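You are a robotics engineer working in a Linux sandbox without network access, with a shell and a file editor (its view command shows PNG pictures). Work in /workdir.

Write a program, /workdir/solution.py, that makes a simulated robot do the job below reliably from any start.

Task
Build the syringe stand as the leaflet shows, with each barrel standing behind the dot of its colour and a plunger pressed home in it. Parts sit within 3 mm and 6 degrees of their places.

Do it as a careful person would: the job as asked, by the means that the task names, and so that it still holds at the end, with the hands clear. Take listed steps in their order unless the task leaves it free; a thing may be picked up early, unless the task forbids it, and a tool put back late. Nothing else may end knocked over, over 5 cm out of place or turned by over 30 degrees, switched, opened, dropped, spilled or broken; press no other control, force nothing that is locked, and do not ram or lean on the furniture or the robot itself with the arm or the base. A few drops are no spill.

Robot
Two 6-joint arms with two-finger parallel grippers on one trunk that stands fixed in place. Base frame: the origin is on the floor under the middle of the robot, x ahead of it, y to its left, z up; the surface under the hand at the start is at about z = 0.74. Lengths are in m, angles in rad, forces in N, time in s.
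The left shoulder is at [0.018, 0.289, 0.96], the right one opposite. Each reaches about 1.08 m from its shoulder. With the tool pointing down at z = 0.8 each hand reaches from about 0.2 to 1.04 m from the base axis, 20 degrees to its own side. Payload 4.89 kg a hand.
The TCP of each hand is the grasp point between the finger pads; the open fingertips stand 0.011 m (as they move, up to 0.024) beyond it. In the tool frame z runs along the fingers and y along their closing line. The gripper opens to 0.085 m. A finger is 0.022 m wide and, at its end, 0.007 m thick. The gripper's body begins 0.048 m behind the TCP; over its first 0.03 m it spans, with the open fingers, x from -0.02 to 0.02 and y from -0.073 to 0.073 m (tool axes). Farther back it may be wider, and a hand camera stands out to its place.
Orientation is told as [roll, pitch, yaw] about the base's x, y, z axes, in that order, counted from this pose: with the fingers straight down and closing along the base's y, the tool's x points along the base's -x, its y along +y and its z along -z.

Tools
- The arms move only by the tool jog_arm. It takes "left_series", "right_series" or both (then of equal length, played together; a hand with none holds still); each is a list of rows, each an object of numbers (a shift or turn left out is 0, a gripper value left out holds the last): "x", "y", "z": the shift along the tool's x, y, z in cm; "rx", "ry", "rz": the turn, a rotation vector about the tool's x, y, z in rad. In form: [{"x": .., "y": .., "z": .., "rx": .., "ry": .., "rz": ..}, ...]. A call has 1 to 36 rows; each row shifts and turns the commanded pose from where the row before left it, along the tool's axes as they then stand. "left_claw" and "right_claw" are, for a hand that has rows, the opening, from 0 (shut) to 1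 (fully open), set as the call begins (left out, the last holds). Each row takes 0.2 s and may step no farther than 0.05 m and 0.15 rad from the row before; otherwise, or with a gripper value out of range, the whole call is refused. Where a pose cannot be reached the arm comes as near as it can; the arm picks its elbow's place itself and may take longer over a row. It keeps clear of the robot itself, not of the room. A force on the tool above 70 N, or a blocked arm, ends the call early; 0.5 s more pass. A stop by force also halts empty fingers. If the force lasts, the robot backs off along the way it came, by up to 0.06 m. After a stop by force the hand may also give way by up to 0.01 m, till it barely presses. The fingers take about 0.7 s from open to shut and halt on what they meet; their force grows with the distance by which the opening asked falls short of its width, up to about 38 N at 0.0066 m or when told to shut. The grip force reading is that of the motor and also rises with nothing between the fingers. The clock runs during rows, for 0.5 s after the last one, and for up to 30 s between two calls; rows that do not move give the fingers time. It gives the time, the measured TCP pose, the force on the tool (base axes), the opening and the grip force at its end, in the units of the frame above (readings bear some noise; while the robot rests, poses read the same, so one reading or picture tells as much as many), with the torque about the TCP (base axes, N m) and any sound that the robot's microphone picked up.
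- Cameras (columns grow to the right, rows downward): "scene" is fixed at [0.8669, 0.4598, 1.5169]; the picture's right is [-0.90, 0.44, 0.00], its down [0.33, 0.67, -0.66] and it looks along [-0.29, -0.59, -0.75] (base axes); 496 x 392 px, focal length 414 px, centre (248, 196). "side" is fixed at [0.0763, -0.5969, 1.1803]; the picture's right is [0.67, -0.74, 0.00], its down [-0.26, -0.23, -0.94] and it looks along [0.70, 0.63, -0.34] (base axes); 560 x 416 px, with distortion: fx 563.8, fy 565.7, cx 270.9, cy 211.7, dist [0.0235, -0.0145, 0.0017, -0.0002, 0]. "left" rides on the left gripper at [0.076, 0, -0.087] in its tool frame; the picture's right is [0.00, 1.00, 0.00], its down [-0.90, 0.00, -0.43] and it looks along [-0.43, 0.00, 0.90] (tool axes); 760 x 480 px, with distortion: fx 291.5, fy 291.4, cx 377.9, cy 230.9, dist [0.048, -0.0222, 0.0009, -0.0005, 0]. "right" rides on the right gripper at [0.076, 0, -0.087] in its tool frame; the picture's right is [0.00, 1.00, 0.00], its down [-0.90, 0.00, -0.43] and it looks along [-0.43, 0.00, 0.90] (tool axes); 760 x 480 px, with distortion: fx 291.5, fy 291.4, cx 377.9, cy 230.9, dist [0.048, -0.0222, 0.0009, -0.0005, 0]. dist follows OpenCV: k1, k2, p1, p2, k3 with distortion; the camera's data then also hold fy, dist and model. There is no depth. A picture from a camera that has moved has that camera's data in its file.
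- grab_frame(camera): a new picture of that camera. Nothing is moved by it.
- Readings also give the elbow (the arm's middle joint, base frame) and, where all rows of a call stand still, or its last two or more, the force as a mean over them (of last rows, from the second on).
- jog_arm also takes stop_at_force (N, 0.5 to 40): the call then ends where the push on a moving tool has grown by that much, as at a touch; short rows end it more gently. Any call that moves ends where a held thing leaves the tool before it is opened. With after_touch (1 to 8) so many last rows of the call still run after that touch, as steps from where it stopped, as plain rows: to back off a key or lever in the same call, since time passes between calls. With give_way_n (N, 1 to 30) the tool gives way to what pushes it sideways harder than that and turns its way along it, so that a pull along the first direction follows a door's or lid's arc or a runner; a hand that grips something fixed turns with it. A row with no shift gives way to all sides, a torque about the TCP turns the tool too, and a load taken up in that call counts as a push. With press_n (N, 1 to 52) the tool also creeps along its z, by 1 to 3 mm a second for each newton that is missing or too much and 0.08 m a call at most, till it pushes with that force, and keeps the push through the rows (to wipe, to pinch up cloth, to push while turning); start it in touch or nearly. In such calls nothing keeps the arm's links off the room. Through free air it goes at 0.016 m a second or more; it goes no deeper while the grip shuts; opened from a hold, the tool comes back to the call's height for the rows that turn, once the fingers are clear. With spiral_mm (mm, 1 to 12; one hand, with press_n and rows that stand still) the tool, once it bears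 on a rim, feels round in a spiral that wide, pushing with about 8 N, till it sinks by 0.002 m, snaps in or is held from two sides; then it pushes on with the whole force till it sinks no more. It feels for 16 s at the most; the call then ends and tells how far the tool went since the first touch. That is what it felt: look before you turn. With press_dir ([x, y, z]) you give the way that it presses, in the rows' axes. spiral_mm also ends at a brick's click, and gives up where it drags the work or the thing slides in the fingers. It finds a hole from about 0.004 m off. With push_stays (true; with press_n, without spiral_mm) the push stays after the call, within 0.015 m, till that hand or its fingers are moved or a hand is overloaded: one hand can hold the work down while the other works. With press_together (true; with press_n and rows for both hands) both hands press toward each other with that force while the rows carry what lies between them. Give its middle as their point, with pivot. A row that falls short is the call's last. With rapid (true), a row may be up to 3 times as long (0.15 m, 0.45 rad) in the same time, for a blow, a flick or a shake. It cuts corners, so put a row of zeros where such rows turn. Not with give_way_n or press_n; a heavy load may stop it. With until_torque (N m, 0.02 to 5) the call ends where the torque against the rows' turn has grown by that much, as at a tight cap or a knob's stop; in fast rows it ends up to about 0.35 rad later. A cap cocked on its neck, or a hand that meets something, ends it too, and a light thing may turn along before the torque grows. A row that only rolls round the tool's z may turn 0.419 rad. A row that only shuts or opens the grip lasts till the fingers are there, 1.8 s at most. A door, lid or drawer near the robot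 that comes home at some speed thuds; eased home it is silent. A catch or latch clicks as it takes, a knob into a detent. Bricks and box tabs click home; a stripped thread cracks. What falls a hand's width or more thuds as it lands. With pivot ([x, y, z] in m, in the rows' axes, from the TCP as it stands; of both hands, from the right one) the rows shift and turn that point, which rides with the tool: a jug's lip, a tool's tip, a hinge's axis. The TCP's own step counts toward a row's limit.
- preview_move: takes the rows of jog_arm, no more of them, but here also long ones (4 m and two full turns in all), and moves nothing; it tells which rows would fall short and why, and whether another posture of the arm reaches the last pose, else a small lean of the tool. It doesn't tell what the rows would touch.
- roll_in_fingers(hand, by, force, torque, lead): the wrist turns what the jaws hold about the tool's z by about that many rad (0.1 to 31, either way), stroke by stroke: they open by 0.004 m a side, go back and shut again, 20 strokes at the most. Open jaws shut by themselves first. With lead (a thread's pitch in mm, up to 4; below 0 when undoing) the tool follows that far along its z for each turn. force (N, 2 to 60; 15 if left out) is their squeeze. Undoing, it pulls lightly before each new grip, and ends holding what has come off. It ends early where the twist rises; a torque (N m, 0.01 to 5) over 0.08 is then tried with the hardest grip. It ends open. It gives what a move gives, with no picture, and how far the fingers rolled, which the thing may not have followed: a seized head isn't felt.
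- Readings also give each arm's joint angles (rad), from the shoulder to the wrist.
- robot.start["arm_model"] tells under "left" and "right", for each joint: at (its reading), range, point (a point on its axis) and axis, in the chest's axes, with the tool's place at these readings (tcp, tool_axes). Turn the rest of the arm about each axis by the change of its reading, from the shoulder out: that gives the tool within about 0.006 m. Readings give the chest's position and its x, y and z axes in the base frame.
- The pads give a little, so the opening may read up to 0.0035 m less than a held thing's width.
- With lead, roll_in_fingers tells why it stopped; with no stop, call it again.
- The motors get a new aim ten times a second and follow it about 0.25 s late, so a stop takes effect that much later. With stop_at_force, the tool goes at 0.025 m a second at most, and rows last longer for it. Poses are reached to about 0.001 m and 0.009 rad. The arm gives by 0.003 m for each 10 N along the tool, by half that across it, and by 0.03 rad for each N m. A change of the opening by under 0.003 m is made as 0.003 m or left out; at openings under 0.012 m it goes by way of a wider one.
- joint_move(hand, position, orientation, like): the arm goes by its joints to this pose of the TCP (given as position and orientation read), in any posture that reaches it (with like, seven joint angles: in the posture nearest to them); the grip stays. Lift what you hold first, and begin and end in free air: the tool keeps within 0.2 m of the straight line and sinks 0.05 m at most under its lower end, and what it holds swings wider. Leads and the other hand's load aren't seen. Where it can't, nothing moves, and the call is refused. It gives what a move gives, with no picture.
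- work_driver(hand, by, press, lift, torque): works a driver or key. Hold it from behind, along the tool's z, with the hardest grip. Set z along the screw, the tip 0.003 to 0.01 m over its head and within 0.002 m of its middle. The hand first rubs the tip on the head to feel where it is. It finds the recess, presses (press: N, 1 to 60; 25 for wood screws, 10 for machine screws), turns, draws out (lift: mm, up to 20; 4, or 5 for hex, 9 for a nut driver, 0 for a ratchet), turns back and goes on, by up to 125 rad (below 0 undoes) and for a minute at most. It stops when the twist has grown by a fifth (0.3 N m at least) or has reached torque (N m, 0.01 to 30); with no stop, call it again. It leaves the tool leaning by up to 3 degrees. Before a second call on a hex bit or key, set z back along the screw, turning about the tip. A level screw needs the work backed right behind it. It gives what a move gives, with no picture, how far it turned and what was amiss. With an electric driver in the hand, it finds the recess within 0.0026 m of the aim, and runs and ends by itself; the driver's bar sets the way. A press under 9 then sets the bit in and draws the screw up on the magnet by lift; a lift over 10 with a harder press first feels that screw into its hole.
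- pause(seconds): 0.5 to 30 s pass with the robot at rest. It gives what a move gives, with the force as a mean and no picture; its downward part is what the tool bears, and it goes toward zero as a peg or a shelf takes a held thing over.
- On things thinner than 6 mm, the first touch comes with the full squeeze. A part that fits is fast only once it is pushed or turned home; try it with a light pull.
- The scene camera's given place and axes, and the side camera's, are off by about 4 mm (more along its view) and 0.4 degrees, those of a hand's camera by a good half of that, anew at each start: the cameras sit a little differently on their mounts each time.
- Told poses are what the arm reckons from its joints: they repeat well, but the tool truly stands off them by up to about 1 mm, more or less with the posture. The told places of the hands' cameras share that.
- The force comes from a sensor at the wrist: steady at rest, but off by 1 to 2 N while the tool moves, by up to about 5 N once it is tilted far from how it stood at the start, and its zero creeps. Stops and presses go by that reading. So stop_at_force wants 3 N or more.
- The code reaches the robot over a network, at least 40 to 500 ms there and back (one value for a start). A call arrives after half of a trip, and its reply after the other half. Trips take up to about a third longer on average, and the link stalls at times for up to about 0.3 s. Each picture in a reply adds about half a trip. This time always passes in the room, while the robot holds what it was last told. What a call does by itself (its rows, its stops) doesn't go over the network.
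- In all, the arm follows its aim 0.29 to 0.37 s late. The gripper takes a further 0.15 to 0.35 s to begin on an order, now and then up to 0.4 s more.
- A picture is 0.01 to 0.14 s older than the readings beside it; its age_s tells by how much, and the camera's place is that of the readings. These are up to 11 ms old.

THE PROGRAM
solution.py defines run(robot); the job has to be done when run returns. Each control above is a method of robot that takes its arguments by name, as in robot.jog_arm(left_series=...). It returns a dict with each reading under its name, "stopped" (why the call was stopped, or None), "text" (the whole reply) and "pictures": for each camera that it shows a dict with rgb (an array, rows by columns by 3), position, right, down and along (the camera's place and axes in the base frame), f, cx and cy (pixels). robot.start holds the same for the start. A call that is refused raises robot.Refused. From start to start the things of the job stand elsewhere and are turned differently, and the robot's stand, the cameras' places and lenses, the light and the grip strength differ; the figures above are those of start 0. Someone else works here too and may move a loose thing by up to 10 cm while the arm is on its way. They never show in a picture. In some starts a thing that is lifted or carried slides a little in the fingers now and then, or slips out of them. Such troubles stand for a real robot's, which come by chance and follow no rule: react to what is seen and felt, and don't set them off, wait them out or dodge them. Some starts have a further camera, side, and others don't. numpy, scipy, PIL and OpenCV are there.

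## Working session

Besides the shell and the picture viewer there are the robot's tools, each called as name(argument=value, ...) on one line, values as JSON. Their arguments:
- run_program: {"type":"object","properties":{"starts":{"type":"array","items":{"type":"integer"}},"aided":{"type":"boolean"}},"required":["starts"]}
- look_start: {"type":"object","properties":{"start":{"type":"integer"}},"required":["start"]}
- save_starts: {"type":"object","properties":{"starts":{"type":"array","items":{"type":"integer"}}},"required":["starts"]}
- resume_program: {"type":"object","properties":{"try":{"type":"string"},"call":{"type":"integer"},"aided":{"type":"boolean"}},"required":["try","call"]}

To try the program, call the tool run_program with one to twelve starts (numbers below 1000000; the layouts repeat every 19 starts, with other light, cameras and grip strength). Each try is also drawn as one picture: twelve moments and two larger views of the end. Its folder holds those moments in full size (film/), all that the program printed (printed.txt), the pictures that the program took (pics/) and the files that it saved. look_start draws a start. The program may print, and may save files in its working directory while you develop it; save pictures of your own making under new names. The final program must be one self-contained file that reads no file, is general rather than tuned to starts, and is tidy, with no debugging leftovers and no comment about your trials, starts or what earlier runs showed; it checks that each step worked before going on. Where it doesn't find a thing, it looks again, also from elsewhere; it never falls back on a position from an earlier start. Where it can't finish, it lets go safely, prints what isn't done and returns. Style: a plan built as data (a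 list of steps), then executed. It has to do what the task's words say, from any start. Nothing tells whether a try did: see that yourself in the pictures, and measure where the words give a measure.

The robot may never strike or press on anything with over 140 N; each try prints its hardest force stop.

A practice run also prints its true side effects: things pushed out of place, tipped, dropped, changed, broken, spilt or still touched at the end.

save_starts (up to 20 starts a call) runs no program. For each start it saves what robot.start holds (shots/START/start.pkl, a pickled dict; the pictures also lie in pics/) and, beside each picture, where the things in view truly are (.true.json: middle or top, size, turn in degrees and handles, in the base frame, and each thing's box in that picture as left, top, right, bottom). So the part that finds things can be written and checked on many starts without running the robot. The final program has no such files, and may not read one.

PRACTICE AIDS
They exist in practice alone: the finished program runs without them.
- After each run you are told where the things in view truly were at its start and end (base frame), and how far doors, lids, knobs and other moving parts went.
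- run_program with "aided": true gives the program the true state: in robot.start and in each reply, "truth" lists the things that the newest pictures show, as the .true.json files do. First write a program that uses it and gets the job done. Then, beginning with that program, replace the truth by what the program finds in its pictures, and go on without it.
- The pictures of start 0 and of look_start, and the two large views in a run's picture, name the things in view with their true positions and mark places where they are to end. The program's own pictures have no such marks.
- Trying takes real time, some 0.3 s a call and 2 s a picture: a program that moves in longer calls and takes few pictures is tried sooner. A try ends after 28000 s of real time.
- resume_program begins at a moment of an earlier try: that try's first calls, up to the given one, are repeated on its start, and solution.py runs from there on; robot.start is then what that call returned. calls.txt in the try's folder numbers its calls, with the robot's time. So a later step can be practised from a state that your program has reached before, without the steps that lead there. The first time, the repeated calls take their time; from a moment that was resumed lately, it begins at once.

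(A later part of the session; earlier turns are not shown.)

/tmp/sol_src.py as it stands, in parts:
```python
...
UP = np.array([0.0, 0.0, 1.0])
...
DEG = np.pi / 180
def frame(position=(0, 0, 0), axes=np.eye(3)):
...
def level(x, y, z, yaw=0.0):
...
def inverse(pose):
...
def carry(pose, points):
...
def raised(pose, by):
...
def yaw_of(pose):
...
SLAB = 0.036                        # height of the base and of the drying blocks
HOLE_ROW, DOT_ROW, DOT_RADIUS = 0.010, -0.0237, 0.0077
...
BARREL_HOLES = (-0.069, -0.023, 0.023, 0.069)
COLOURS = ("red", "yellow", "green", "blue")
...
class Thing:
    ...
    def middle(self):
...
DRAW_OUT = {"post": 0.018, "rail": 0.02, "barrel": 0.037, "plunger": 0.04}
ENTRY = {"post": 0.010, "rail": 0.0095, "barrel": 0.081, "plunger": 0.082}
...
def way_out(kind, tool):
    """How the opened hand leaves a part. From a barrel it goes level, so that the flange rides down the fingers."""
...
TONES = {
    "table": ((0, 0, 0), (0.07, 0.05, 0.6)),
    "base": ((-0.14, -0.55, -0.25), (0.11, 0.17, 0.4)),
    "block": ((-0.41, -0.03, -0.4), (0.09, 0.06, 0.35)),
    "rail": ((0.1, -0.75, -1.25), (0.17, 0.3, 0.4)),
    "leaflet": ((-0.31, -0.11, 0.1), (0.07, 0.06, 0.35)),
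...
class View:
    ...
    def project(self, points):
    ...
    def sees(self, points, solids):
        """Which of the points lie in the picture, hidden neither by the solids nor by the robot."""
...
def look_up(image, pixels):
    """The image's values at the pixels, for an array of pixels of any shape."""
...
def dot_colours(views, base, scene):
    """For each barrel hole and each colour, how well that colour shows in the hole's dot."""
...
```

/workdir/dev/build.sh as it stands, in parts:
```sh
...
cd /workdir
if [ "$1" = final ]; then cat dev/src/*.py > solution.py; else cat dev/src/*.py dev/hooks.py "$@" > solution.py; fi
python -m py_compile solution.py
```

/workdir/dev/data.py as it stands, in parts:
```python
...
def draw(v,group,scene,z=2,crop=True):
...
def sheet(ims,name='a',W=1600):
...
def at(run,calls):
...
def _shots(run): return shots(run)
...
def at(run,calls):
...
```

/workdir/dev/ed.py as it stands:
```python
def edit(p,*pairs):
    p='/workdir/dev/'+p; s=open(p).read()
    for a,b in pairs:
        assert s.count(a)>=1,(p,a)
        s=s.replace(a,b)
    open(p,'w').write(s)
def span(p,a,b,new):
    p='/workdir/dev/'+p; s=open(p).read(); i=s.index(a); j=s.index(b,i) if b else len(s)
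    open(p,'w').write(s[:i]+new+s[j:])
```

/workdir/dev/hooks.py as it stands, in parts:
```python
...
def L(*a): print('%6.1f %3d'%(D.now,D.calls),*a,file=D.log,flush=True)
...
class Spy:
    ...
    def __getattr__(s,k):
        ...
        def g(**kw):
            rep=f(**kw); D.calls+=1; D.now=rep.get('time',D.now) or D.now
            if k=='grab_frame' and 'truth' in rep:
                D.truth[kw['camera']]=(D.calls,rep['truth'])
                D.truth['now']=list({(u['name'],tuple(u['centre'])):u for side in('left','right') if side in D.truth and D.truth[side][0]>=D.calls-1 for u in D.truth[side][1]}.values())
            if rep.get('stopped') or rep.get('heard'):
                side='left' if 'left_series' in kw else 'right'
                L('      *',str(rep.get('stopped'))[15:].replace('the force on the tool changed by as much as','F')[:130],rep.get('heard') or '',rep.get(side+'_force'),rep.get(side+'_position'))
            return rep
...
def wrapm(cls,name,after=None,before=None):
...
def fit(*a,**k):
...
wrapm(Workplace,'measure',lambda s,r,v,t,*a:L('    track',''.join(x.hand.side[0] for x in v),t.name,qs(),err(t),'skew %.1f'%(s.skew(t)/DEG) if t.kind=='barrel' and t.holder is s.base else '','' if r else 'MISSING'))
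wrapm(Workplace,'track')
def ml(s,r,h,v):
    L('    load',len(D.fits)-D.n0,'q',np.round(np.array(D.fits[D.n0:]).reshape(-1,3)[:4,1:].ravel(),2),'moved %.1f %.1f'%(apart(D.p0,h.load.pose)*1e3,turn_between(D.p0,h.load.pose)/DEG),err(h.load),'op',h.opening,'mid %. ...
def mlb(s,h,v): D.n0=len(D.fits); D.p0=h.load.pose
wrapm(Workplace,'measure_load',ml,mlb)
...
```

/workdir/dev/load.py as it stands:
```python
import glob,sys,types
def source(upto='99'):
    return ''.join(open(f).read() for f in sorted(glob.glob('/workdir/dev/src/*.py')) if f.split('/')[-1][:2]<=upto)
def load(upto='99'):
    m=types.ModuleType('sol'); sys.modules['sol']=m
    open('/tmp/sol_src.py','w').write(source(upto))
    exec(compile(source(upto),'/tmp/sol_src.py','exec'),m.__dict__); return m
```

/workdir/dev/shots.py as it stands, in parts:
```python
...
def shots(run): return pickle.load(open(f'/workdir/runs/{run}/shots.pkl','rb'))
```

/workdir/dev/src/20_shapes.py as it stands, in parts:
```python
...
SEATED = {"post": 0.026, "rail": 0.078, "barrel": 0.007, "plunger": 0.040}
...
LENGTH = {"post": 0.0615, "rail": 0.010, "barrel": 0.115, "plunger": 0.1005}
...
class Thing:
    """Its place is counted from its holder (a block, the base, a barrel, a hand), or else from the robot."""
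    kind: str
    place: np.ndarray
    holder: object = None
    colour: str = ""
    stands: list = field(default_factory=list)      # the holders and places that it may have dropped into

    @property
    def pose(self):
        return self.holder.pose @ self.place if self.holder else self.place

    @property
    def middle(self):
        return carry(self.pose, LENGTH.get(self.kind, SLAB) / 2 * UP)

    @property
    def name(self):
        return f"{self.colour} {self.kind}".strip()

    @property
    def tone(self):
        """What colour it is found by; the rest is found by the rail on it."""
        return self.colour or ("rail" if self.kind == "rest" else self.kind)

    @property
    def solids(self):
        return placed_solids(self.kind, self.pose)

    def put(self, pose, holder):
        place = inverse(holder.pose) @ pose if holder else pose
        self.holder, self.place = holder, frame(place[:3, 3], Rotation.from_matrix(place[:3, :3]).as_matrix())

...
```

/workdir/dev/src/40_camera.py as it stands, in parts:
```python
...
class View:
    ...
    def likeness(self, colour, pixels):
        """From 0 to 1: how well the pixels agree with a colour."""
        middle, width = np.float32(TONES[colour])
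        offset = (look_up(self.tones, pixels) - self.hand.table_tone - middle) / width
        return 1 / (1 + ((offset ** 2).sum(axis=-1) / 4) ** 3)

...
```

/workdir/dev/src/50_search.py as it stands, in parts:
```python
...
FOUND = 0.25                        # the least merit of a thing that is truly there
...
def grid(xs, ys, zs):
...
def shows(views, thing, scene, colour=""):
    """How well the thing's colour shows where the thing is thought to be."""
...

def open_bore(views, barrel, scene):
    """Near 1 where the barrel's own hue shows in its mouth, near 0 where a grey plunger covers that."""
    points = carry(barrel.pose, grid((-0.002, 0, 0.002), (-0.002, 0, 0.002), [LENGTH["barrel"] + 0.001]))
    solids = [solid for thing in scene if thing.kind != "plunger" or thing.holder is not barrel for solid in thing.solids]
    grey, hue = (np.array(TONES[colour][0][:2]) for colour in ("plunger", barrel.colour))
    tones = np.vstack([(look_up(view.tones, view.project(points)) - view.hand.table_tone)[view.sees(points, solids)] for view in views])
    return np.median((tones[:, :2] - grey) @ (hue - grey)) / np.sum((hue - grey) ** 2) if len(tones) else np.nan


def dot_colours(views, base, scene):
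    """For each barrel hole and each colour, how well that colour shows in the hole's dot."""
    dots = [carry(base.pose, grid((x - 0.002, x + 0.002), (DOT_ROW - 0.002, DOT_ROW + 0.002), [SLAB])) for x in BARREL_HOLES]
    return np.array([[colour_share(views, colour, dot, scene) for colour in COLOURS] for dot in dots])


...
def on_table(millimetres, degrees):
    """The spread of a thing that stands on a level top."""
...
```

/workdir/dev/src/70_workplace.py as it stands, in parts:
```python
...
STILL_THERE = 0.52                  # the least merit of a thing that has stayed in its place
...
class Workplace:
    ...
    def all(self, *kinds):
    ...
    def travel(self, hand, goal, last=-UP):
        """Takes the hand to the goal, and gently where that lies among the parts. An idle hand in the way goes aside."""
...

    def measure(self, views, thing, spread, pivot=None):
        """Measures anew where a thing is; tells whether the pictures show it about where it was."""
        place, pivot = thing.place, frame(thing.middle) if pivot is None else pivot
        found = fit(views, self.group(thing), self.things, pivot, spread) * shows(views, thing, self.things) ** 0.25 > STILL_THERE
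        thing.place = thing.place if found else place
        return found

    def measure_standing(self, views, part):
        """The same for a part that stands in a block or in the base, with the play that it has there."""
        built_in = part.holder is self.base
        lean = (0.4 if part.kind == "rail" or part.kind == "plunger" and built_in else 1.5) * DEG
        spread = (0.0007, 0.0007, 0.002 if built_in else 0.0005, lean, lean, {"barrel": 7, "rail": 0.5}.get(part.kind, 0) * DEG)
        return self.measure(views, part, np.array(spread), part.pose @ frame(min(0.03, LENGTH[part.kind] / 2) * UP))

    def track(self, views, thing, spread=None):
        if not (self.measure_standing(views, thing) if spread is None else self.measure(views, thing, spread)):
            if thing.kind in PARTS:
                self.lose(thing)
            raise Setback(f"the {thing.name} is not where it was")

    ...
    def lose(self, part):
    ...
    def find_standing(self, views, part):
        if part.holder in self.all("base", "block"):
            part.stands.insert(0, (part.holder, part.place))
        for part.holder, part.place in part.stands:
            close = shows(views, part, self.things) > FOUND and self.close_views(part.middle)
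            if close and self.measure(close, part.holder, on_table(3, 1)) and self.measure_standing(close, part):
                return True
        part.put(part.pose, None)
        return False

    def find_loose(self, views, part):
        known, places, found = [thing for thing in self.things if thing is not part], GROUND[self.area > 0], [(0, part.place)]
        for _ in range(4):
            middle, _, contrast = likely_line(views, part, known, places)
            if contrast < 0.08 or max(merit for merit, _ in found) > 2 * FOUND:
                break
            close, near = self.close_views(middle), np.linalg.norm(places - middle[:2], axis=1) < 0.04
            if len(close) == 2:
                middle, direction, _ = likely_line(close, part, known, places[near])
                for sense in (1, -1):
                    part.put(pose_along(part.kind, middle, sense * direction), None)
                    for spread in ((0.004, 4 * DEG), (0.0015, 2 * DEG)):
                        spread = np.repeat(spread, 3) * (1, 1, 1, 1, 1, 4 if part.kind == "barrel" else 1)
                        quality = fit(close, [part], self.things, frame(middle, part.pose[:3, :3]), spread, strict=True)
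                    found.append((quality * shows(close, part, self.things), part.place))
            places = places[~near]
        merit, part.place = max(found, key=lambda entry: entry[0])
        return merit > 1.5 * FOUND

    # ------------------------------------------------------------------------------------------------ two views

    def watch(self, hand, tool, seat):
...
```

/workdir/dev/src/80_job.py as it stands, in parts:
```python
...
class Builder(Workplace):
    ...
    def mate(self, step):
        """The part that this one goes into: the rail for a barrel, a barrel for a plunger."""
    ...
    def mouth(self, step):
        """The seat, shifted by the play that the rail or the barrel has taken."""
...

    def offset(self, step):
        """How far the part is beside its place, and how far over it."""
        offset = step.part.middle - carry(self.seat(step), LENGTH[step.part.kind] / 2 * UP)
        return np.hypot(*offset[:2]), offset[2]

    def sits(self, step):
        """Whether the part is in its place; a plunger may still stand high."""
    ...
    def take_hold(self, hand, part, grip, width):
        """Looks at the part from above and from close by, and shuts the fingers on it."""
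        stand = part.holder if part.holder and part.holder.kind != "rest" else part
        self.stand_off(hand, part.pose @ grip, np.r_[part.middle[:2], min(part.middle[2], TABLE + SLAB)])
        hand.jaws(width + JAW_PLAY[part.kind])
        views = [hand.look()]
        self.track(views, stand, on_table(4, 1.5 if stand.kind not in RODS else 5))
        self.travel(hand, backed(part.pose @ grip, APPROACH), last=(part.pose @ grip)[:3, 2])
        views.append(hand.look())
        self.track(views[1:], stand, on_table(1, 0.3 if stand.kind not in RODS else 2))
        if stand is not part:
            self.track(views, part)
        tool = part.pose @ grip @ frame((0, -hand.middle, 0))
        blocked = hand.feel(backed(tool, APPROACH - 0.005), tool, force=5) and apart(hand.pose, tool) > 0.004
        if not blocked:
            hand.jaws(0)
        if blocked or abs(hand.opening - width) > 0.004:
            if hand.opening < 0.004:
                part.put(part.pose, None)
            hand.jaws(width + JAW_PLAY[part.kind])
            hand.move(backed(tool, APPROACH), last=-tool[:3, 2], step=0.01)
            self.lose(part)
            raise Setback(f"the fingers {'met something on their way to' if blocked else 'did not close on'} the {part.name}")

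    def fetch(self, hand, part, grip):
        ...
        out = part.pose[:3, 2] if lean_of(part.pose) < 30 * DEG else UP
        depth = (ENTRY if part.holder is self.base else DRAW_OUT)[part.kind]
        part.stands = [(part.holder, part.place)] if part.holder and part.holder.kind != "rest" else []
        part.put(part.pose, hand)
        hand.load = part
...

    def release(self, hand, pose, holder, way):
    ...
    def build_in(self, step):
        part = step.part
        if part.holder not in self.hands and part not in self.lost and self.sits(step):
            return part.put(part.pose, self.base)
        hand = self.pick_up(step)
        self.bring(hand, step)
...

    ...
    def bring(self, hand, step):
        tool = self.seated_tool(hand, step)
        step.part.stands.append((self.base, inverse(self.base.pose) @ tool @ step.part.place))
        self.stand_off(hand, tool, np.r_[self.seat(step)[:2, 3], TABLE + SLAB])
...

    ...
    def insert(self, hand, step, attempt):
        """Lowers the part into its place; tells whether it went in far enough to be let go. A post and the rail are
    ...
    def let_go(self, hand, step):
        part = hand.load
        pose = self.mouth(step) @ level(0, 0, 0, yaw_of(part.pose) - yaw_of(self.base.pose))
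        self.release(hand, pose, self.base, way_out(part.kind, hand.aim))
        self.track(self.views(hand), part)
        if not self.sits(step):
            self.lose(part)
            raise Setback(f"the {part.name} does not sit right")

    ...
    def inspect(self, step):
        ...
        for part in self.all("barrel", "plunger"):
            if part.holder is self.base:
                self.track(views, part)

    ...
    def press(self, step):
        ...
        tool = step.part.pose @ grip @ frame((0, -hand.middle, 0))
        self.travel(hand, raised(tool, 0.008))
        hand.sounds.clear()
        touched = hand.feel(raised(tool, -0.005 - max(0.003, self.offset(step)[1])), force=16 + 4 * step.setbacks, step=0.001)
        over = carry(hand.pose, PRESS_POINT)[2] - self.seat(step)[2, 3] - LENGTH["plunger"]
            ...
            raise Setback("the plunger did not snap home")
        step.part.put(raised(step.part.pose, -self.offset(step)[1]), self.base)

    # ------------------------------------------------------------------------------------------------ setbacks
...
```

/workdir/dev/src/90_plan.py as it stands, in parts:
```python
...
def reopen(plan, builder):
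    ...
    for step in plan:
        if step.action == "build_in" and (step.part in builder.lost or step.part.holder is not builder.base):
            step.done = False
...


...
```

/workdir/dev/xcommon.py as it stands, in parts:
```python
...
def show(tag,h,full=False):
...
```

```bash
cd /workdir/dev; cat > /tmp/e.py <<'E'
import sys; sys.path.insert(0,'/workdir/dev')
from ed import *
span('src/50_search.py','def open_bore','def dot_colours','''def covers_bore(views, plunger, scene):
    """Whether the mouth of the plunger's barrel shows the plunger's grey in all pictures, and not the barrel's own hue."""
    points = carry(plunger.holder.pose, grid((-0.002, 0, 0.002), (-0.002, 0, 0.002), [LENGTH["barrel"] + 0.0005]))
    solids = [solid for thing in scene if thing is not plunger for solid in thing.solids]
    grey, hue = (np.array(TONES[colour][0][:2]) for colour in ("plunger", plunger.holder.colour))
    for view in views:
        tones = (look_up(view.tones, view.project(points)) - view.hand.table_tone)[view.sees(points, solids), :2]
        if len(tones) > 4 and np.median((tones - grey) @ (hue - grey)) > 0.55 * np.sum((hue - grey) ** 2):
            return False
    return True


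''')
edit('src/20_shapes.py',('''    def put(self, pose, holder):''','''    @property
    def stand(self):
        """The base or the block that it stands in, if any."""
        if not isinstance(self.holder, Thing):
            return None
        return self.holder if self.holder.kind in ("base", "block") else self.holder.stand

    @property
    def in_barrel(self):
        return isinstance(self.holder, Thing) and self.holder.kind == "barrel"

    def put(self, pose, holder):'''))
span('src/70_workplace.py','    def measure(','    def track(','''    def measure(self, views, thing, spread, pivot=None):
        """Measures anew where a thing is; tells whether the pictures show it about where it was."""
        place, pivot = thing.place, frame(thing.middle) if pivot is None else pivot
        group = [member for member in self.group(thing) if not member.in_barrel]
        found = fit(views, group, self.things, pivot, spread) * shows(views, thing, self.things) ** 0.25 > STILL_THERE
        thing.place = thing.place if found else place
        return found

    def measure_standing(self, views, part):
        """The same for a part in a block or in the stand, with the play that it has there."""
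        if part.in_barrel:
            return covers_bore(views, part, self.things)
        lean, turn = (0.4 if part.kind == "rail" else 1.5) * DEG, {"barrel": 7, "rail": 0.5}.get(part.kind, 0) * DEG
        spread = np.array([0.0007, 0.0007, 0.002 if part.holder is self.base else 0.0005, lean, lean, turn])
        return self.measure(views, part, spread, part.pose @ frame(min(0.03, LENGTH[part.kind] / 2) * UP))

''')
edit('src/70_workplace.py',
 ('''        if part.holder in self.all("base", "block"):
            part.stands.insert''','''        if part.stand:
            part.stands.insert'''),
 ('self.measure(close, part.holder, on_table(3, 1))','self.measure(close, part.stand, on_table(3, 1))'),
 ('''        for part.holder, part.place in part.stands:
            close = shows(views, part, self.things) > FOUND and''','''        for part.holder, part.place in part.stands:
            close = part.stand and shows(views, part, self.things) > FOUND and'''))
edit('src/80_job.py',
 ('''        stand = part.holder if part.holder and part.holder.kind != "rest" else part
''','''        stand = part.stand or part
'''),
 ('''(ENTRY if part.holder is self.base else DRAW_OUT)''','''(ENTRY if part.stand is self.base else DRAW_OUT)'''),
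 ('''[(part.holder, part.place)] if part.holder and part.holder.kind != "rest" else []''','''[(part.holder, part.place)] if part.stand else []'''),
 ('''            return part.put(part.pose, self.base)
''','''            part.holder, part.place = self.settled(step, part.pose)
            return
'''),
 ('''        step.part.stands.append((self.base, inverse(self.base.pose) @ tool @ step.part.place))''','''        step.part.stands.append(self.settled(step, tool @ step.part.place))'''),
 ('''        part = hand.load
        pose = self.mouth(step) @ level(0, 0, 0, yaw_of(part.pose) - yaw_of(self.base.pose))
        self.release(hand, pose, self.base, way_out(part.kind, hand.aim))
''','''        part = hand.load
        holder, place = self.settled(step, self.mouth(step) @ level(0, 0, 0, yaw_of(part.pose) - yaw_of(self.base.pose)))
        self.release(hand, holder.pose @ place, holder, way_out(part.kind, hand.aim))
'''),
 ('''    def offset(self, step):''','''    def settled(self, step, pose):
        """The holder and the place of the part when it is built in at this pose. A plunger follows its barrel."""
        if step.part.kind == "plunger":
            return self.mate(step), frame((SEATED["plunger"] - SEATED["barrel"]) * UP)
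        return self.base, inverse(self.base.pose) @ pose

    def offset(self, step):'''),
 ('''        if not self.sits(step):
            self.lose(part)''','''        if not (part.in_barrel or self.sits(step)):
            self.lose(part)'''),
 ('''        if part.holder not in self.hands and part not in self.lost and self.sits(step):''','''        if part.holder not in self.hands and part not in self.lost and (part.in_barrel or self.sits(step)):'''),
 ('''            if part.holder is self.base:
                self.track(views, part)''','''            if part.stand is self.base:
                self.track(views, part)'''),
 ('''raised(tool, -0.005 - max(0.003, self.offset(step)[1]))''','''raised(tool, -0.006)'''),
 ('''self.travel(hand, raised(tool, 0.008))''','''self.travel(hand, raised(tool, 0.0095))'''),
 ('''        step.part.put(raised(step.part.pose, -self.offset(step)[1]), self.base)
''',''))
edit('src/90_plan.py',('step.part.holder is not builder.base','step.part.stand is not builder.base'))
edit('hooks.py',("wrapm(Workplace,'track')","wrapm(Workplace,'track')\n_cb=covers_bore\ndef covers_bore(*a):\n    r=_cb(*a); L('    bore',r); return r"))
E
python /tmp/e.py; grep -n "holder" src/80_job.py src/90_plan.py src/70_workplace.py | cut -c1-170; cd ..; grep -h -A3 '== press' runs/019_start[03]/log.txt | grep '\*' | cut -c1-40,130-250; sed -n '/== build in the red barrel/,$p' runs/019_start4/log.txt | grep -B12 -A12 'met something' | cut -c1-200
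```

```text
src/80_job.py:51:        """The holder and the place of the part when it is built in at this pose. A plunger follows its barrel."""
src/80_job.py:100:        part.stands = [(part.holder, part.place)] if part.stand else []
src/80_job.py:105:    def release(self, hand, pose, holder, way):
src/80_job.py:108:        part.put(pose, holder)
src/80_job.py:144:        if part.holder not in self.hands and part not in self.lost and (part.in_barrel or self.sits(step)):
src/80_job.py:145:            part.holder, part.place = self.settled(step, part.pose)
src/80_job.py:160:        if part.holder in self.hands and part not in self.lost:
src/80_job.py:161:            if step.setbacks % 3 and self.seated_tool(part.holder, step, required=False) is not None:
src/80_job.py:162:                return part.holder
src/80_job.py:163:            self.lay_down(part.holder, step)
src/80_job.py:227:        holder, place = self.settled(step, self.mouth(step) @ level(0, 0, 0, yaw_of(part.pose) - yaw_of(self.base.pose)))
src/80_job.py:228:        self.release(hand, holder.pose @ place, holder, way_out(part.kind, hand.aim))
src/90_plan.py:16:    plungers = sorted(builder.all("plunger"), key=lambda plunger: (plunger.holder.pose[1, 3], plunger.place[1, 3]))
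src/90_plan.py:30:    return min(alike, key=lambda step: (step.part.holder not in hands, step.setbacks // 2), default=None)
src/90_plan.py:62:        if step.setbacks == MOST_SETBACKS and step.part.holder in builder.hands:
src/90_plan.py:63:            attempt(f"lay down the {step.part.name}", builder.lay_down, step.part.holder, step)
src/70_workplace.py:207:        spread = np.array([0.0007, 0.0007, 0.002 if part.holder is self.base else 0.0005, lean, lean, turn])
src/70_workplace.py:252:            part.stands.insert(0, (part.holder, part.place))
src/70_workplace.py:253:        for part.holder, part.place in part.stands:
 898.1 331       *  snap [-0.1, -0.4, 10
 914.0 338       *  snap [-0.2, -0.8, 15
 929.8 345       * 15 (right hand): F wa [0.0, -0.2, 1.3] [0.7521, -0.0555, 0.9061]
 945.5 352       *  snap [-0.4, -0.3, 15
 835.3 334       *  snap [0.4, 0.3, 11.3
 855.5 342       *  snap [0.0, 0.6, 14.2
 869.6 349       *  snap [-0.4, 0.9, 14.
 883.2 356       * 14 (left hand): F was[0.6, 0.6, 3.1] [0.8241, 0.1595, 0.9069]
 410.1 150     track ll leaflet q 0.62 c 0.97   
 410.1 150 == build in the red barrel -0.069
 410.1 150   lay_down
 427.1 153       * 9 (right hand): F was asked; the commanded pose now lies on the row's line, as far along as the tool got  [2.5, 1.8, -0.9] [0.6608, -0.3009, 0.7653]
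 443.6 160     line [ 0.636 -0.298  0.746] [ 1.    0.02 -0.05] 0.96
 452.9 164     line [ 0.637 -0.298  0.746] [-1.   -0.02  0.03] 0.95
 452.9 164     line [ 0.644 -0.298  0.75 ] [ 0.99  0.01 -0.12] 0.95
 452.9 164   sought red barrel err  -0.2  -1.4   0.2 dyaw -0.5 lean 89.1/89 [ 0.63  -0.298  0.749] [0.51 0.51 0.81 0.93 0.93 0.97]
 452.9 164   fetch right 0.668 -0.302 0.758 r39 t-32 h25 ahead 12.0
 461.8 167     track r red barrel q 0.96 c 0.34 err  -0.4  -1.4   0.0 dyaw -0.4 lean 89.1/89  
 470.5 170     track r red barrel q 0.92 c 0.76 err  -1.0  -1.0  -0.5 dyaw -0.2 lean 89.1/89  
 473.3 171       * 9 (right hand): F was asked; the commanded pose now lies on the row's line, as far along as the tool got  [3.1, 1.6, -0.5] [0.6826, -0.31, 0.7721]
 476.6 173 !!!! take_hold the fingers met something on their way to the red barrel fits [0.34 0.92 0.76]
 476.6 173   recover
 487.8 176   take_stock
 501.2 184     track lrlr base q 0.92 c 0.93 err   0.4  -0.9  -0.6 dyaw -0.5  
 501.2 184     track lrlr block q 0.84 c 0.86 err   3.3  -1.1  -1.1 dyaw -0.3  
 501.2 184     track lrlr block q 0.84 c 0.78 err   2.0  -0.1  -1.6 dyaw 0.4  
 501.2 184     track lrlr leaflet q 0.61 c 0.96   
 501.2 184     line [ 0.648 -0.298  0.75 ] [ 1.   -0.02 -0.04] 0.86
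 514.5 189     line [ 0.64  -0.298  0.744] [-1.   -0.03 -0.01] 0.95
 514.5 189     line [ 0.655 -0.298  0.749] [-1.   -0.04  0.02] 0.81
 514.5 189   sought red barrel err  -0.2  -1.3   0.3 dyaw -0.4 lean 89.2/89 [ 0.63  -0.298  0.749] [0.49 0.48 0.81 0.92 0.92 0.97]
 514.5 189 == build in the blue barrel 0.069
 514.5 189   fetch left 0.808 0.241 0.841 r-0 t50 h14 ahead 12.0
```

```bash
cd /workdir/dev; cat > /tmp/e.py <<'E'
import sys; sys.path.insert(0,'/workdir/dev')
from ed import *
edit('src/70_workplace.py',('''            if contrast < 0.08 or max(merit for merit, _ in found) > 2 * FOUND:
                break
''','''            if contrast < 0.08:
                break
'''),('''            places = places[~near]
        merit, part.place = max(found, key=lambda entry: entry[0])
        return merit > 1.5 * FOUND''','''            merit, part.place = max(found, key=lambda entry: entry[0])
            if merit > 2 * FOUND:
                break
            places = places[~near]
        return max(merit for merit, _ in found) > 1.5 * FOUND'''))
edit('src/80_job.py',('tool, force=5) and','tool, force=8) and'))
edit('hooks.py',("rep.get('heard') or '',rep.get(side+'_force')","rep.get('heard') or '',rep.get(side+'_force')"),
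 ("""str(rep.get('stopped'))[15:].replace('the force on the tool changed by as much as','F')[:130]""","""str(rep.get('stopped'))[15:].replace('the force on the tool changed by as much as was asked','F').replace("; the commanded pose now lies on the row's line, as far along as the tool got",'')[:90]"""))
E
python /tmp/e.py; python t_plan.py 6 | cut -c1-100; cd ..; dev/build.sh dev/drops.py
```

```text
6 36s 299 r0.0 t20 4>-0 w-90/39|l0.0 t30 -13>-15 w105/39|l0.0 t-0 -84>-90 w210/39|l0.0 t45 32>-45 w1
```

run_program(starts=[7,8,9,10,11], aided=true)

```text
start 7: the program ran to its end; ended at 1129 s after 478 calls; force stops 0; side effects: none; picture: runs/020_start7/film.png
truly, at the start (base frame, m): syringe stand base middle [0.752, 0.032, 0.758], turned -75.0 degrees; stand post middle [0.633, 0.26, 0.797], turned -65.0 degrees; stand post middle [0.668, -0.187, 0.797], turned -112.0 degrees; stand rail middle [0.579, 0.046, 0.757], turned -120.0 degrees; syringe barrel middle [0.709, -0.23, 0.805], turned -22.0 degrees; syringe barrel middle [0.718, 0.326, 0.805], turned -65.0 degrees; syringe barrel middle [0.774, -0.202, 0.805], turned -112.0 degrees; syringe barrel middle [0.693, 0.259, 0.805], turned 25.0 degrees; syringe plunger middle [0.755, -0.248, 0.794], turned -112.0 degrees; syringe plunger middle [0.738, 0.28, 0.794], turned -65.0 degrees; syringe plunger middle [0.727, -0.184, 0.794], turned -112.0 degrees; syringe plunger middle [0.672, 0.305, 0.794], turned -65.0 degrees; drying block middle [0.681, 0.281, 0.758], turned -65.0 degrees; drying block middle [0.716, -0.206, 0.758], turned -112.0 degrees; rail rest middle [0.579, 0.046, 0.746], turned -120.0 degrees
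truly, at the end (base frame, m): syringe stand base middle [0.752, 0.032, 0.758], turned -75.0 degrees; stand post middle [0.733, 0.143, 0.797], turned -68.0 degrees; stand post middle [0.79, -0.074, 0.797], turned -108.0 degrees; stand rail middle [0.762, 0.035, 0.823], turned -75.0 degrees; syringe barrel middle [0.744, 0.102, 0.805], turned -75.0 degrees; syringe barrel middle [0.756, 0.057, 0.805], turned -76.0 degrees; syringe barrel middle [0.703, -0.137, 0.749], turned 75.0 degrees; syringe barrel middle [0.779, -0.032, 0.805], turned -74.0 degrees; syringe plunger middle [0.779, -0.032, 0.83], turned -99.0 degrees; syringe plunger middle [0.744, 0.102, 0.83], turned -64.0 degrees; syringe plunger middle [0.727, -0.184, 0.794], turned -111.0 degrees; syringe plunger middle [0.756, 0.057, 0.83], turned -87.0 degrees; drying block middle [0.681, 0.282, 0.758], turned -66.0 degrees
forced drop lift post
forced drop lift rail
Setback while trying to build in the rail: the rail has slipped out.
forced drop carry green barrel
Setback while trying to build in the green barrel: the green barrel has slipped out.
Setback while trying to build in the green barrel: no grip on the green barrel has room.
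Setback while trying to build in the green barrel: no grip on the green barrel has room.
Setback while trying to build in the green barrel: no grip on the green barrel has room.
Setback while trying to build in the green barrel: no grip on the green barrel has room.
Setback while trying to build in the green barrel: no grip on the green barrel has room.
Setback while trying to build in the green barrel: no grip on the green barrel has room.
Setback while trying to build in the green barrel: no grip on the green barrel has room.
Not done: build in the green barrel, square the green barrel, build in the plunger, press the plunger, square the green barrel.
VERDICT False po0.5 po0.8 ra0.5 ba0.9/0 ba0.6/-1 ba45.8/1 ba0.7/1 pl0.8 pl0.4 pl45.8 pl0.6

start 8: the program ran to its end; ended at 406 s after 127 calls; force stops 0; side effects: none; picture: runs/020_start8/film.png
truly, at the start (base frame, m): syringe stand base middle [0.658, 0.07, 0.758], turned -81.0 degrees; stand post middle [0.621, 0.293, 0.797], turned -98.0 degrees; stand post middle [0.551, -0.238, 0.797], turned -66.0 degrees; stand rail middle [0.53, 0.061, 0.757], turned -83.0 degrees; syringe barrel middle [0.611, -0.239, 0.805], turned 24.0 degrees; syringe barrel middle [0.728, 0.303, 0.805], turned -98.0 degrees; syringe barrel middle [0.636, -0.173, 0.805], turned -66.0 degrees; syringe barrel middle [0.671, 0.26, 0.805], turned -8.0 degrees; syringe plunger middle [0.656, -0.218, 0.794], turned -66.0 degrees; syringe plunger middle [0.721, 0.253, 0.794], turned -98.0 degrees; syringe plunger middle [0.59, -0.193, 0.794], turned -66.0 degrees; syringe plunger middle [0.678, 0.31, 0.794], turned -98.0 degrees; drying block middle [0.673, 0.285, 0.758], turned -98.0 degrees; drying block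 middle [0.599, -0.217, 0.758], turned -66.0 degrees; rail rest middle [0.53, 0.061, 0.746], turned -83.0 degrees; kitchen roll middle [1.01, 0.57, 0.855], turned -90.0 degrees
truly, at the end (base frame, m): syringe stand base middle [0.658, 0.07, 0.758], turned -81.0 degrees; stand post middle [0.621, 0.293, 0.797], turned -98.0 degrees; stand post middle [0.551, -0.238, 0.797], turned -66.0 degrees; stand rail middle [0.53, 0.061, 0.757], turned -83.0 degrees; syringe barrel middle [0.611, -0.239, 0.805], turned 24.0 degrees; syringe barrel middle [0.728, 0.303, 0.805], turned -98.0 degrees; syringe barrel middle [0.636, -0.173, 0.805], turned -66.0 degrees; syringe barrel middle [0.671, 0.26, 0.805], turned -8.0 degrees; syringe plunger middle [0.656, -0.218, 0.794], turned -66.0 degrees; syringe plunger middle [0.721, 0.253, 0.794], turned -98.0 degrees; syringe plunger middle [0.59, -0.193, 0.794], turned -66.0 degrees; syringe plunger middle [0.678, 0.31, 0.794], turned -98.0 degrees; rail rest middle [0.53, 0.061, 0.746], turned -83.0 degrees; drying block middle [0.673, 0.285, 0.758], turned -98.0 degrees; syringe leaflet middle [0.96, 0.057, 0.873], turned -95.0 degrees; drying block middle [0.599, -0.217, 0.758], turned -66.0 degrees
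Setback while trying to find the parts: the dots on the base could not be read.
Setback while trying to find the parts: the dots on the base could not be read.
Setback while trying to find the parts: the dots on the base could not be read.
Setback while trying to find the parts: the dots on the base could not be read.
Nothing is done: the parts were not found.
VERDICT False po114.6 po240.1 ra153.2 ba121.1/73 ba165.9/73 ba211.2/73 ba181.5/15 pl135.0 pl172.4 pl213.2 pl218.5

start 9: the program ran to its end; ended at 424 s after 175 calls; force stops 0; side effects: none; picture: runs/020_start9/film.png
truly, at the start (base frame, m): syringe stand base middle [0.89, -0.096, 0.758], turned 88.0 degrees; stand post middle [0.738, 0.142, 0.797], turned -78.0 degrees; stand post middle [0.731, -0.364, 0.797], turned -56.0 degrees; stand rail middle [0.742, -0.053, 0.757], turned -69.0 degrees; syringe barrel middle [0.79, -0.355, 0.805], turned 34.0 degrees; syringe barrel middle [0.835, 0.188, 0.805], turned -78.0 degrees; syringe barrel middle [0.804, -0.286, 0.805], turned -56.0 degrees; syringe barrel middle [0.796, 0.128, 0.805], turned 12.0 degrees; syringe plunger middle [0.831, -0.327, 0.794], turned -56.0 degrees; syringe plunger middle [0.845, 0.139, 0.794], turned -78.0 degrees; syringe plunger middle [0.762, -0.313, 0.794], turned -56.0 degrees; syringe plunger middle [0.786, 0.177, 0.794], turned -78.0 degrees; drying block middle [0.774, -0.335, 0.758], turned -56.0 degrees; drying block middle [0.789, 0.152, 0.758], turned -78.0 degrees; rail rest middle [0.742, -0.053, 0.746], turned -69.0 degrees
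truly, at the end (base frame, m): syringe stand base middle [0.89, -0.096, 0.758], turned 88.0 degrees; stand post middle [0.961, 0.081, 0.749], turned -43.0 degrees; stand post middle [0.877, -0.208, 0.797], turned -44.0 degrees; stand rail middle [0.742, -0.053, 0.757], turned -69.0 degrees; syringe barrel middle [0.79, -0.356, 0.805], turned 34.0 degrees; syringe barrel middle [0.835, 0.187, 0.805], turned -78.0 degrees; syringe barrel middle [0.803, -0.286, 0.805], turned -56.0 degrees; syringe barrel middle [0.796, 0.128, 0.805], turned 12.0 degrees; syringe plunger middle [0.831, -0.328, 0.794], turned -56.0 degrees; syringe plunger middle [0.845, 0.139, 0.794], turned -78.0 degrees; syringe plunger middle [0.762, -0.314, 0.794], turned -56.0 degrees; syringe plunger middle [0.786, 0.177, 0.794], turned -78.0 degrees
forced drop hover post
Setback while trying to build in the post: the post has slipped out.
Setback while trying to build in the post: no grip on the post has room.
Setback while trying to build in the post: no grip on the post has room.
Setback while trying to build in the post: no grip on the post has room.
Setback while trying to build in the post: no grip on the post has room.
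Setback while trying to build in the post: no grip on the post has room.
Setback while trying to build in the post: no grip on the post has room.
Setback while trying to build in the post: no grip on the post has room.
Not done: build in the post, build in the rail, build in the red barrel, build in the blue barrel, build in the green barrel, build in the yellow barrel, inspect the base, square the red barrel, square the blue barrel, square the green barrel, square the yellow barrel, build in the plunger, build in the plunger, build in the plunger, build in the plunger, press the plunger, press the plunger, press the plunger, press the plunger, inspect the base, square the red barrel, square the blue barrel, square the green barrel, square the yellow barrel.
VERDICT False po1.0 po111.4 ra158.8 ba142.5/36 ba183.9/36 ba217.9/-76 ba177.2/-76 pl173.7 pl217.9 pl217.7 pl173.7

start 10: the program ran to its end; ended at 1354 s after 522 calls; force stops 0; side effects: none; picture: runs/020_start10/film.png
truly, at the start (base frame, m): syringe stand base middle [0.771, -0.027, 0.758], turned -89.0 degrees; stand post middle [0.771, 0.216, 0.797], turned -81.0 degrees; stand post middle [0.671, -0.28, 0.797], turned -92.0 degrees; stand rail middle [0.645, 0.048, 0.757], turned -88.0 degrees; syringe barrel middle [0.724, -0.307, 0.805], turned -2.0 degrees; syringe barrel middle [0.869, 0.258, 0.805], turned -81.0 degrees; syringe barrel middle [0.776, -0.258, 0.805], turned -92.0 degrees; syringe barrel middle [0.828, 0.2, 0.805], turned 9.0 degrees; syringe plunger middle [0.774, -0.308, 0.794], turned -92.0 degrees; syringe plunger middle [0.877, 0.209, 0.794], turned -81.0 degrees; syringe plunger middle [0.726, -0.257, 0.794], turned -92.0 degrees; syringe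 plunger middle [0.82, 0.25, 0.794], turned -81.0 degrees; drying block middle [0.723, -0.282, 0.758], turned -92.0 degrees; drying block middle [0.822, 0.225, 0.758], turned -81.0 degrees; rail rest middle [0.645, 0.048, 0.746], turned -88.0 degrees
truly, at the end (base frame, m): syringe stand base middle [0.771, -0.027, 0.758], turned -89.0 degrees; stand post middle [0.779, 0.085, 0.797], turned -56.0 degrees; stand post middle [0.784, -0.138, 0.797], turned -88.0 degrees; stand rail middle [0.782, -0.027, 0.823], turned -89.0 degrees; syringe barrel middle [0.78, 0.042, 0.805], turned 91.0 degrees; syringe barrel middle [0.781, -0.003, 0.805], turned -86.0 degrees; syringe barrel middle [0.782, -0.049, 0.805], turned -89.0 degrees; syringe barrel middle [0.783, -0.096, 0.805], turned -92.0 degrees; syringe plunger middle [0.783, -0.096, 0.83], turned 4.0 degrees; syringe plunger middle [0.78, 0.042, 0.83], turned -76.0 degrees; syringe plunger middle [0.782, -0.049, 0.83], turned -111.0 degrees; syringe plunger middle [0.781, -0.003, 0.83], turned -58.0 degrees
forced drop carry post
Setback while trying to build in the post: the post has slipped out.
forced drop carry rail
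Setback while trying to build in the rail: the rail has slipped out.
forced drop carry yellow barrel
Setback while trying to build in the yellow barrel: the yellow barrel has slipped out.
forced drop carry plunger
Setback while trying to build in the plunger: the plunger has slipped out.
Setback while trying to build in the plunger: the plunger is not where it was.
The stand is built.
VERDICT True po0.3 po1.3 ra1.0 ba0.6/0 ba1.0/3 ba1.1/0 ba1.0/-3 pl0.4 pl1.0 pl1.0 pl0.9

start 11: the program ran to its end; ended at 382 s after 128 calls; force stops 0; side effects: none; picture: runs/020_start11/film.png
truly, at the start (base frame, m): syringe stand base middle [0.874, -0.035, 0.758], turned -89.0 degrees; stand post middle [0.784, 0.208, 0.797], turned -106.0 degrees; stand post middle [0.74, -0.257, 0.797], turned -112.0 degrees; stand rail middle [0.669, -0.004, 0.757], turned -75.0 degrees; syringe barrel middle [0.781, -0.3, 0.805], turned -22.0 degrees; syringe barrel middle [0.891, 0.205, 0.805], turned -106.0 degrees; syringe barrel middle [0.846, -0.273, 0.805], turned -112.0 degrees; syringe barrel middle [0.829, 0.17, 0.805], turned -16.0 degrees; syringe plunger middle [0.827, -0.319, 0.794], turned -112.0 degrees; syringe plunger middle [0.877, 0.156, 0.794], turned -106.0 degrees; syringe plunger middle [0.799, -0.254, 0.794], turned -112.0 degrees; syringe plunger middle [0.842, 0.218, 0.794], turned -106.0 degrees; drying block middle [0.788, -0.277, 0.758], turned -112.0 degrees; drying block middle [0.834, 0.194, 0.758], turned -106.0 degrees; rail rest middle [0.669, -0.004, 0.746], turned -75.0 degrees
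truly, at the end (base frame, m): syringe stand base middle [0.874, -0.035, 0.758], turned -89.0 degrees; stand post middle [0.784, 0.208, 0.797], turned -106.0 degrees; stand post middle [0.74, -0.257, 0.797], turned -112.0 degrees; stand rail middle [0.669, -0.004, 0.757], turned -75.0 degrees; syringe barrel middle [0.781, -0.3, 0.805], turned -22.0 degrees; syringe barrel middle [0.891, 0.205, 0.805], turned -106.0 degrees; syringe barrel middle [0.846, -0.273, 0.805], turned -112.0 degrees; syringe barrel middle [0.829, 0.17, 0.805], turned -16.0 degrees; syringe plunger middle [0.827, -0.319, 0.794], turned -112.0 degrees; syringe plunger middle [0.877, 0.156, 0.794], turned -106.0 degrees; syringe plunger middle [0.799, -0.254, 0.794], turned -112.0 degrees; syringe plunger middle [0.842, 0.218, 0.794], turned -106.0 degrees; syringe leaflet middle [1.073, -0.011, 0.873], turned -96.0 degrees; rail rest middle [0.669, -0.004, 0.746], turned -75.0 degrees; drying block middle [0.834, 0.194, 0.758], turned -106.0 degrees; drying block middle [0.788, -0.277, 0.758], turned -112.0 degrees
Setback while trying to find the parts: the dots on the base could not be read.
Setback while trying to find the parts: the dots on the base could not be read.
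Setback while trying to find the parts: the dots on the base could not be read.
Setback while trying to find the parts: the dots on the base could not be read.
Nothing is done: the parts were not found.
VERDICT False po163.5 po182.9 ra227.0 ba146.1/73 ba189.8/73 ba218.6/-23 ba173.7/-23 pl127.2 pl171.8 pl217.0 pl176.9
```

```bash
cd /workdir; head -4 runs/020_start8/log.txt | cut -c1-170; head -3 runs/020_start11/log.txt | cut -c1-170; cat > /tmp/a.py <<'E'
import sys; sys.path.insert(0,'/workdir/dev')
from data import *
import data
np.set_printoptions(precision=2,suppress=True,linewidth=200)
ims=[]
for run in ('020_start8','020_start11','020_start7','019_start5'):
    calls=[s['call'] for s in data._shots(run) if s['tag']=='survey/calibrate'][:10]
    V,th=at(run,calls); b=th[0]
    for side in('left','right'):
        vs=[v for v in V if v.hand.side==side]
        for v in vs: v.hand=vs[0].hand
        fit(vs,[b],th,b.pose,on_table(4,1),calibrate=True)
        print(run,side,np.diag(dot_colours(vs,b,th)),dot_colours(vs,b,th).max(axis=1))
        T=np.array([look_up(v.tones,v.project(carry(b.pose,grid(BARREL_HOLES,[DOT_ROW],[SLAB]))))-v.hand.table_tone for v in vs]); print(np.median(T,axis=0).ravel())
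    ims.append(draw(V[0],[b],th,1,False))
sheet(ims[:2],W=1520)
E
python /tmp/a.py
```

```text
   0.0   0 drops {2: [np.str_('hover'), 0.12004675610412319], 3: [np.str_('carry'), 0.5214220737670003], 6: [np.str_('carry'), 0.28485292345610924], 11: [np.str_('carry')
  70.0  20   calib left [0.39 0.88 0.69 0.87 0.74 0.65 0.64] [1.6 0.2 5. ] err  -0.6  -1.0  -0.6 dyaw 0.1
  99.8  31   calib right [0.64 0.89 0.68 0.9  0.9  0.59 0.64] [-1.3  0.1  1. ] err   0.4  -3.2  -0.6 dyaw 0.4
  99.8  31 !!!! survey the dots on the base could not be read fits [0.9  0.59 0.64]
   0.0   0 drops {2: [np.str_('carry'), 0.03312803152989163], 3: [np.str_('hover'), 0.6678649431115342], 7: [np.str_('carry'), 0.3888452788902068], 8: [np.str_('carry'), 
  65.6  20   calib left [0.91 0.95 0.88 0.88 0.87 0.87 0.86] [ 1.  -0.  -0.1] err   0.2  -0.9  -0.8 dyaw 0.2
  94.0  31   calib right [0.78 0.94 0.93 0.66 0.9  0.9  0.91] [ 0.5  0.1 -1.3] err   1.8  -0.4   0.2 dyaw 0.4
020_start8 left [0.95 0.93 0.27 0.91] [0.95 0.93 0.27 0.91]
[ 1.74 -0.35 -1.2  -0.17 -2.21 -0.48 -2.8  -0.45 -1.08 -1.09  1.55 -1.29]
020_start8 right [0.95 0.94 0.26 0.91] [0.95 0.94 0.26 0.91]
[ 1.55 -0.3  -1.03 -0.17 -2.16 -0.43 -2.85 -0.45 -1.03 -1.03  1.54 -1.3 ]
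020_start11 left [0.95 0.94 0.3  0.84] [0.95 0.94 0.3  0.84]
[ 1.88 -0.06 -1.36 -0.17 -2.18 -0.57 -2.81 -0.45 -1.09 -1.17  1.39 -1.28]
020_start11 right [0.94 0.93 0.25 0.81] [0.94 0.93 0.25 0.81]
[ 1.87 -0.08 -1.27 -0.17 -2.28 -0.6  -2.86 -0.45 -1.12 -1.18  1.43 -1.29]
020_start7 left [0.92 0.93 0.8  0.95] [0.92 0.93 0.8  0.95]
[ 1.36 -0.36 -0.95 -0.14 -1.83 -0.31 -2.25 -0.42 -0.76 -0.64  1.35 -0.91]
020_start7 right [0.94 0.95 0.77 0.95] [0.94 0.95 0.77 0.95]
[ 1.34 -0.38 -1.07 -0.13 -1.89 -0.56 -2.41 -0.43 -1.11 -0.68  1.43 -1.3 ]
019_start5 left [0.95 0.92 0.42 0.94] [0.95 0.92 0.42 0.94]
[ 1.66 -0.29 -1.08 -0.16 -2.14 -0.4  -2.7  -0.39 -0.86 -0.8   1.68 -1.12]
019_start5 right [0.95 0.89 0.27 0.91] [0.95 0.89 0.27 0.91]
[ 1.71 -0.24 -1.14 -0.19 -2.25 -0.42 -2.91 -0.39 -0.98 -0.75  1.74 -1.18]
```

View /workdir/view/a.png

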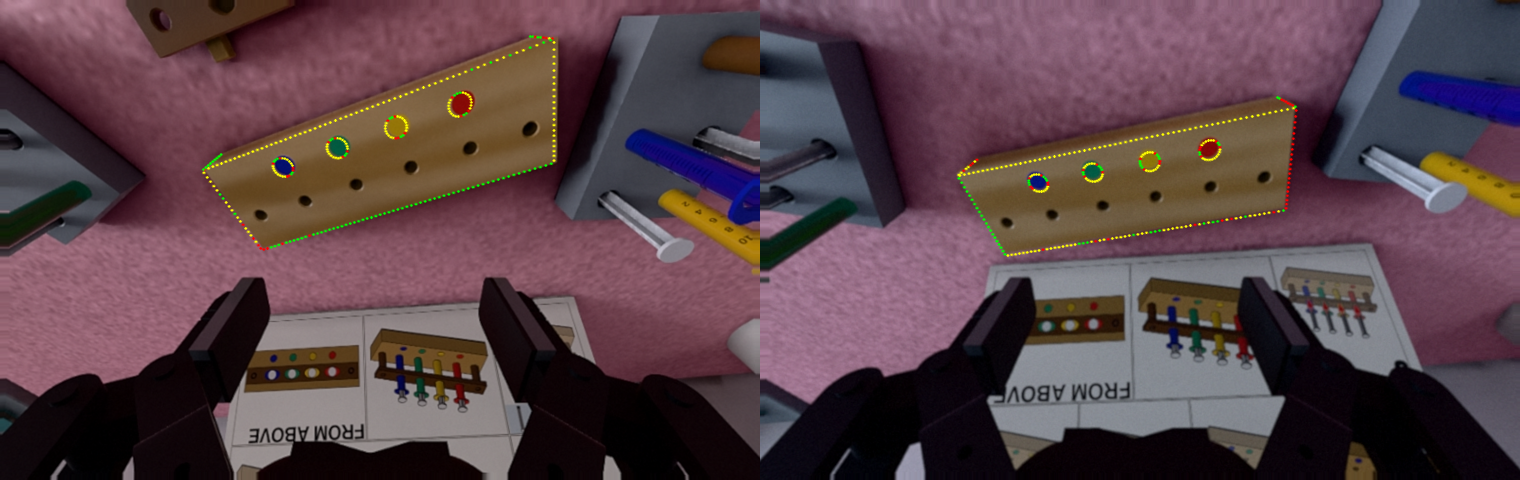

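```bash
cd /workdir/dev; cat > /tmp/e.py <<'E'
import sys; sys.path.insert(0,'/workdir/dev')
from ed import *
edit('src/40_camera.py',('''        offset = (look_up(self.tones, pixels) - self.hand.table_tone - middle) / width
        return 1 / (1 + ((offset ** 2).sum(axis=-1) / 4) ** 3)''','''        tones = look_up(self.tones, pixels) - self.hand.table_tone
        if colour in COLOURS:       # these may show much stronger
            tones[..., :2] /= np.maximum(tones[..., :2] @ middle[:2] / (middle[:2] @ middle[:2]), 1)[..., None]
        return 1 / (1 + ((((tones - middle) / width) ** 2).sum(axis=-1) / 4) ** 3)'''))
E
python /tmp/e.py; cd ..; python /tmp/a.py | grep start
grep -A12 'DROP carry green' runs/020_start7/log.txt | tail -5| cut -c1-150; grep sought runs/020_start9/log.txt runs/020_start10/log.txt| cut -c1-190;  grep -B3 -A3 '!!!! track' runs/020_start10/log.txt | cut -c1-150; python - <<'E'
import pickle
S=pickle.load(open('/workdir/runs/020_start10/shots.pkl','rb')); print([u for s in S[-3:] for u in s['truth'] if 'post' in u['name']][:2])
for r in('020_start7','020_start9'):
    S=pickle.load(open(f'/workdir/runs/{r}/shots.pkl','rb')); print([s['call'] for s in S if 'close' in s['tag'] and 'recover' in s['tag']])
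E
```

```text
020_start8 left [0.95 0.95 0.95 0.94] [0.95 0.95 0.95 0.94]
020_start8 right [0.95 0.95 0.95 0.94] [0.95 0.95 0.95 0.94]
020_start11 left [0.95 0.95 0.95 0.89] [0.95 0.95 0.95 0.89]
020_start11 right [0.95 0.95 0.95 0.88] [0.95 0.95 0.95 0.88]
020_start7 left [0.92 0.93 0.95 0.95] [0.92 0.93 0.95 0.95]
020_start7 right [0.94 0.95 0.95 0.95] [0.94 0.95 0.95 0.95]
019_start5 left [0.95 0.95 0.94 0.95] [0.95 0.95 0.94 0.95]
019_start5 right [0.95 0.95 0.94 0.95] [0.95 0.95 0.94 0.95]
 543.3 229     track lrlr leaflet q 0.74 c 0.96   
 543.3 229     line [ 0.718 -0.139  0.755] [-0.96  0.29  0.01] 0.72
 555.6 234     line [ 0.719 -0.139  0.759] [ 0.96 -0.24 -0.13] 0.89
 555.6 234   sought green barrel err   1.1   1.3   0.1 rel  -0.1   0.4   0.1 dyaw -0.4 lean 89.1/89 [ 0.704 -0.136  0.749] [0.74 0.76 0.89 0.52 0.55 0
 555.6 234 == build in the green barrel 0.023
runs/020_start9/log.txt: 252.3 100   sought post err   0.7   7.2 -22.5 rel   0.2   7.8 -23.0 lean 155.1/0 [ 0.878 -0.201  0.775] [0.5  0.5  0.   0.64 0.47 0.83]
runs/020_start10/log.txt: 237.8  87   sought post err   0.3   1.3  -0.2 rel   0.5   0.4  -0.0 lean 0.1/0 [0.77  0.217 0.797] [0.95 0.79 0.94 0.94 0.94 0.85]
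runs/020_start10/log.txt: 387.5 144   sought rail err  -0.4   1.0   0.7 rel  -0.3  -0.0   0.6 dyaw 0.3 lean 0.7/0 [0.642 0.049 0.758] [0.8  0.8  0.92 0.81 0.8  0.92]
runs/020_start10/log.txt: 651.7 244   sought yellow barrel err   0.1   0.4   0.3 rel  -0.0  -0.6   0.3 dyaw 0.7 lean 66.6/67 [ 0.678 -0.005  0.764] [0.84 0.89 0.9  0.64 0.65 0.8 ]
runs/020_start10/log.txt: 998.3 383   sought plunger err   0.2   1.1  -0.6 rel  -0.4  -0.0  -0.7 lean 87.6/89 [ 0.64  -0.098  0.747] [0.67 0.67 0.7  0.96 0.95 0.9 ]
runs/020_start10/log.txt:1102.6 422   sought plunger err   0.9   1.3  -1.7 rel   0.3   0.5  -1.9 lean 0.5/0 [ 0.784 -0.095  0.83 ] [0.89 0.72 0.92 0.89 0.87 0.94]
1056.7 402   let_go
1061.8 406     track rl base q 0.88 c 0.72 err   0.4   1.1   0.2 dyaw 0.3  
1061.8 406     bore False
1061.8 406 !!!! track the plunger is not where it was fits [0.78 0.88 0.72]
1061.8 406   recover
1075.4 409   take_stock
1089.7 417     track lrlr base q 0.85 c 0.80 err  -0.0   0.9  -0.0 dyaw 0.4  
[{'name': 'stand post', 'centre': [0.779, 0.085, 0.797], 'size': [0.018, 0.018, 0.061], 'yaw': -56.0, 'tilt': 0, 'foot_top_z': [0.766, 0.827]}, {'name': 'stand post', 'centre': [0.784, -0.138, 0.797], 'size': [0.018, 0.018, 0.061], 'yaw': -88.0, 'tilt': 0, 'foot_top_z': [0.766, 0.827]}]
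[110, 112, 114, 116, 232, 234]
[86, 88, 90, 92, 94, 96, 98, 100]
```

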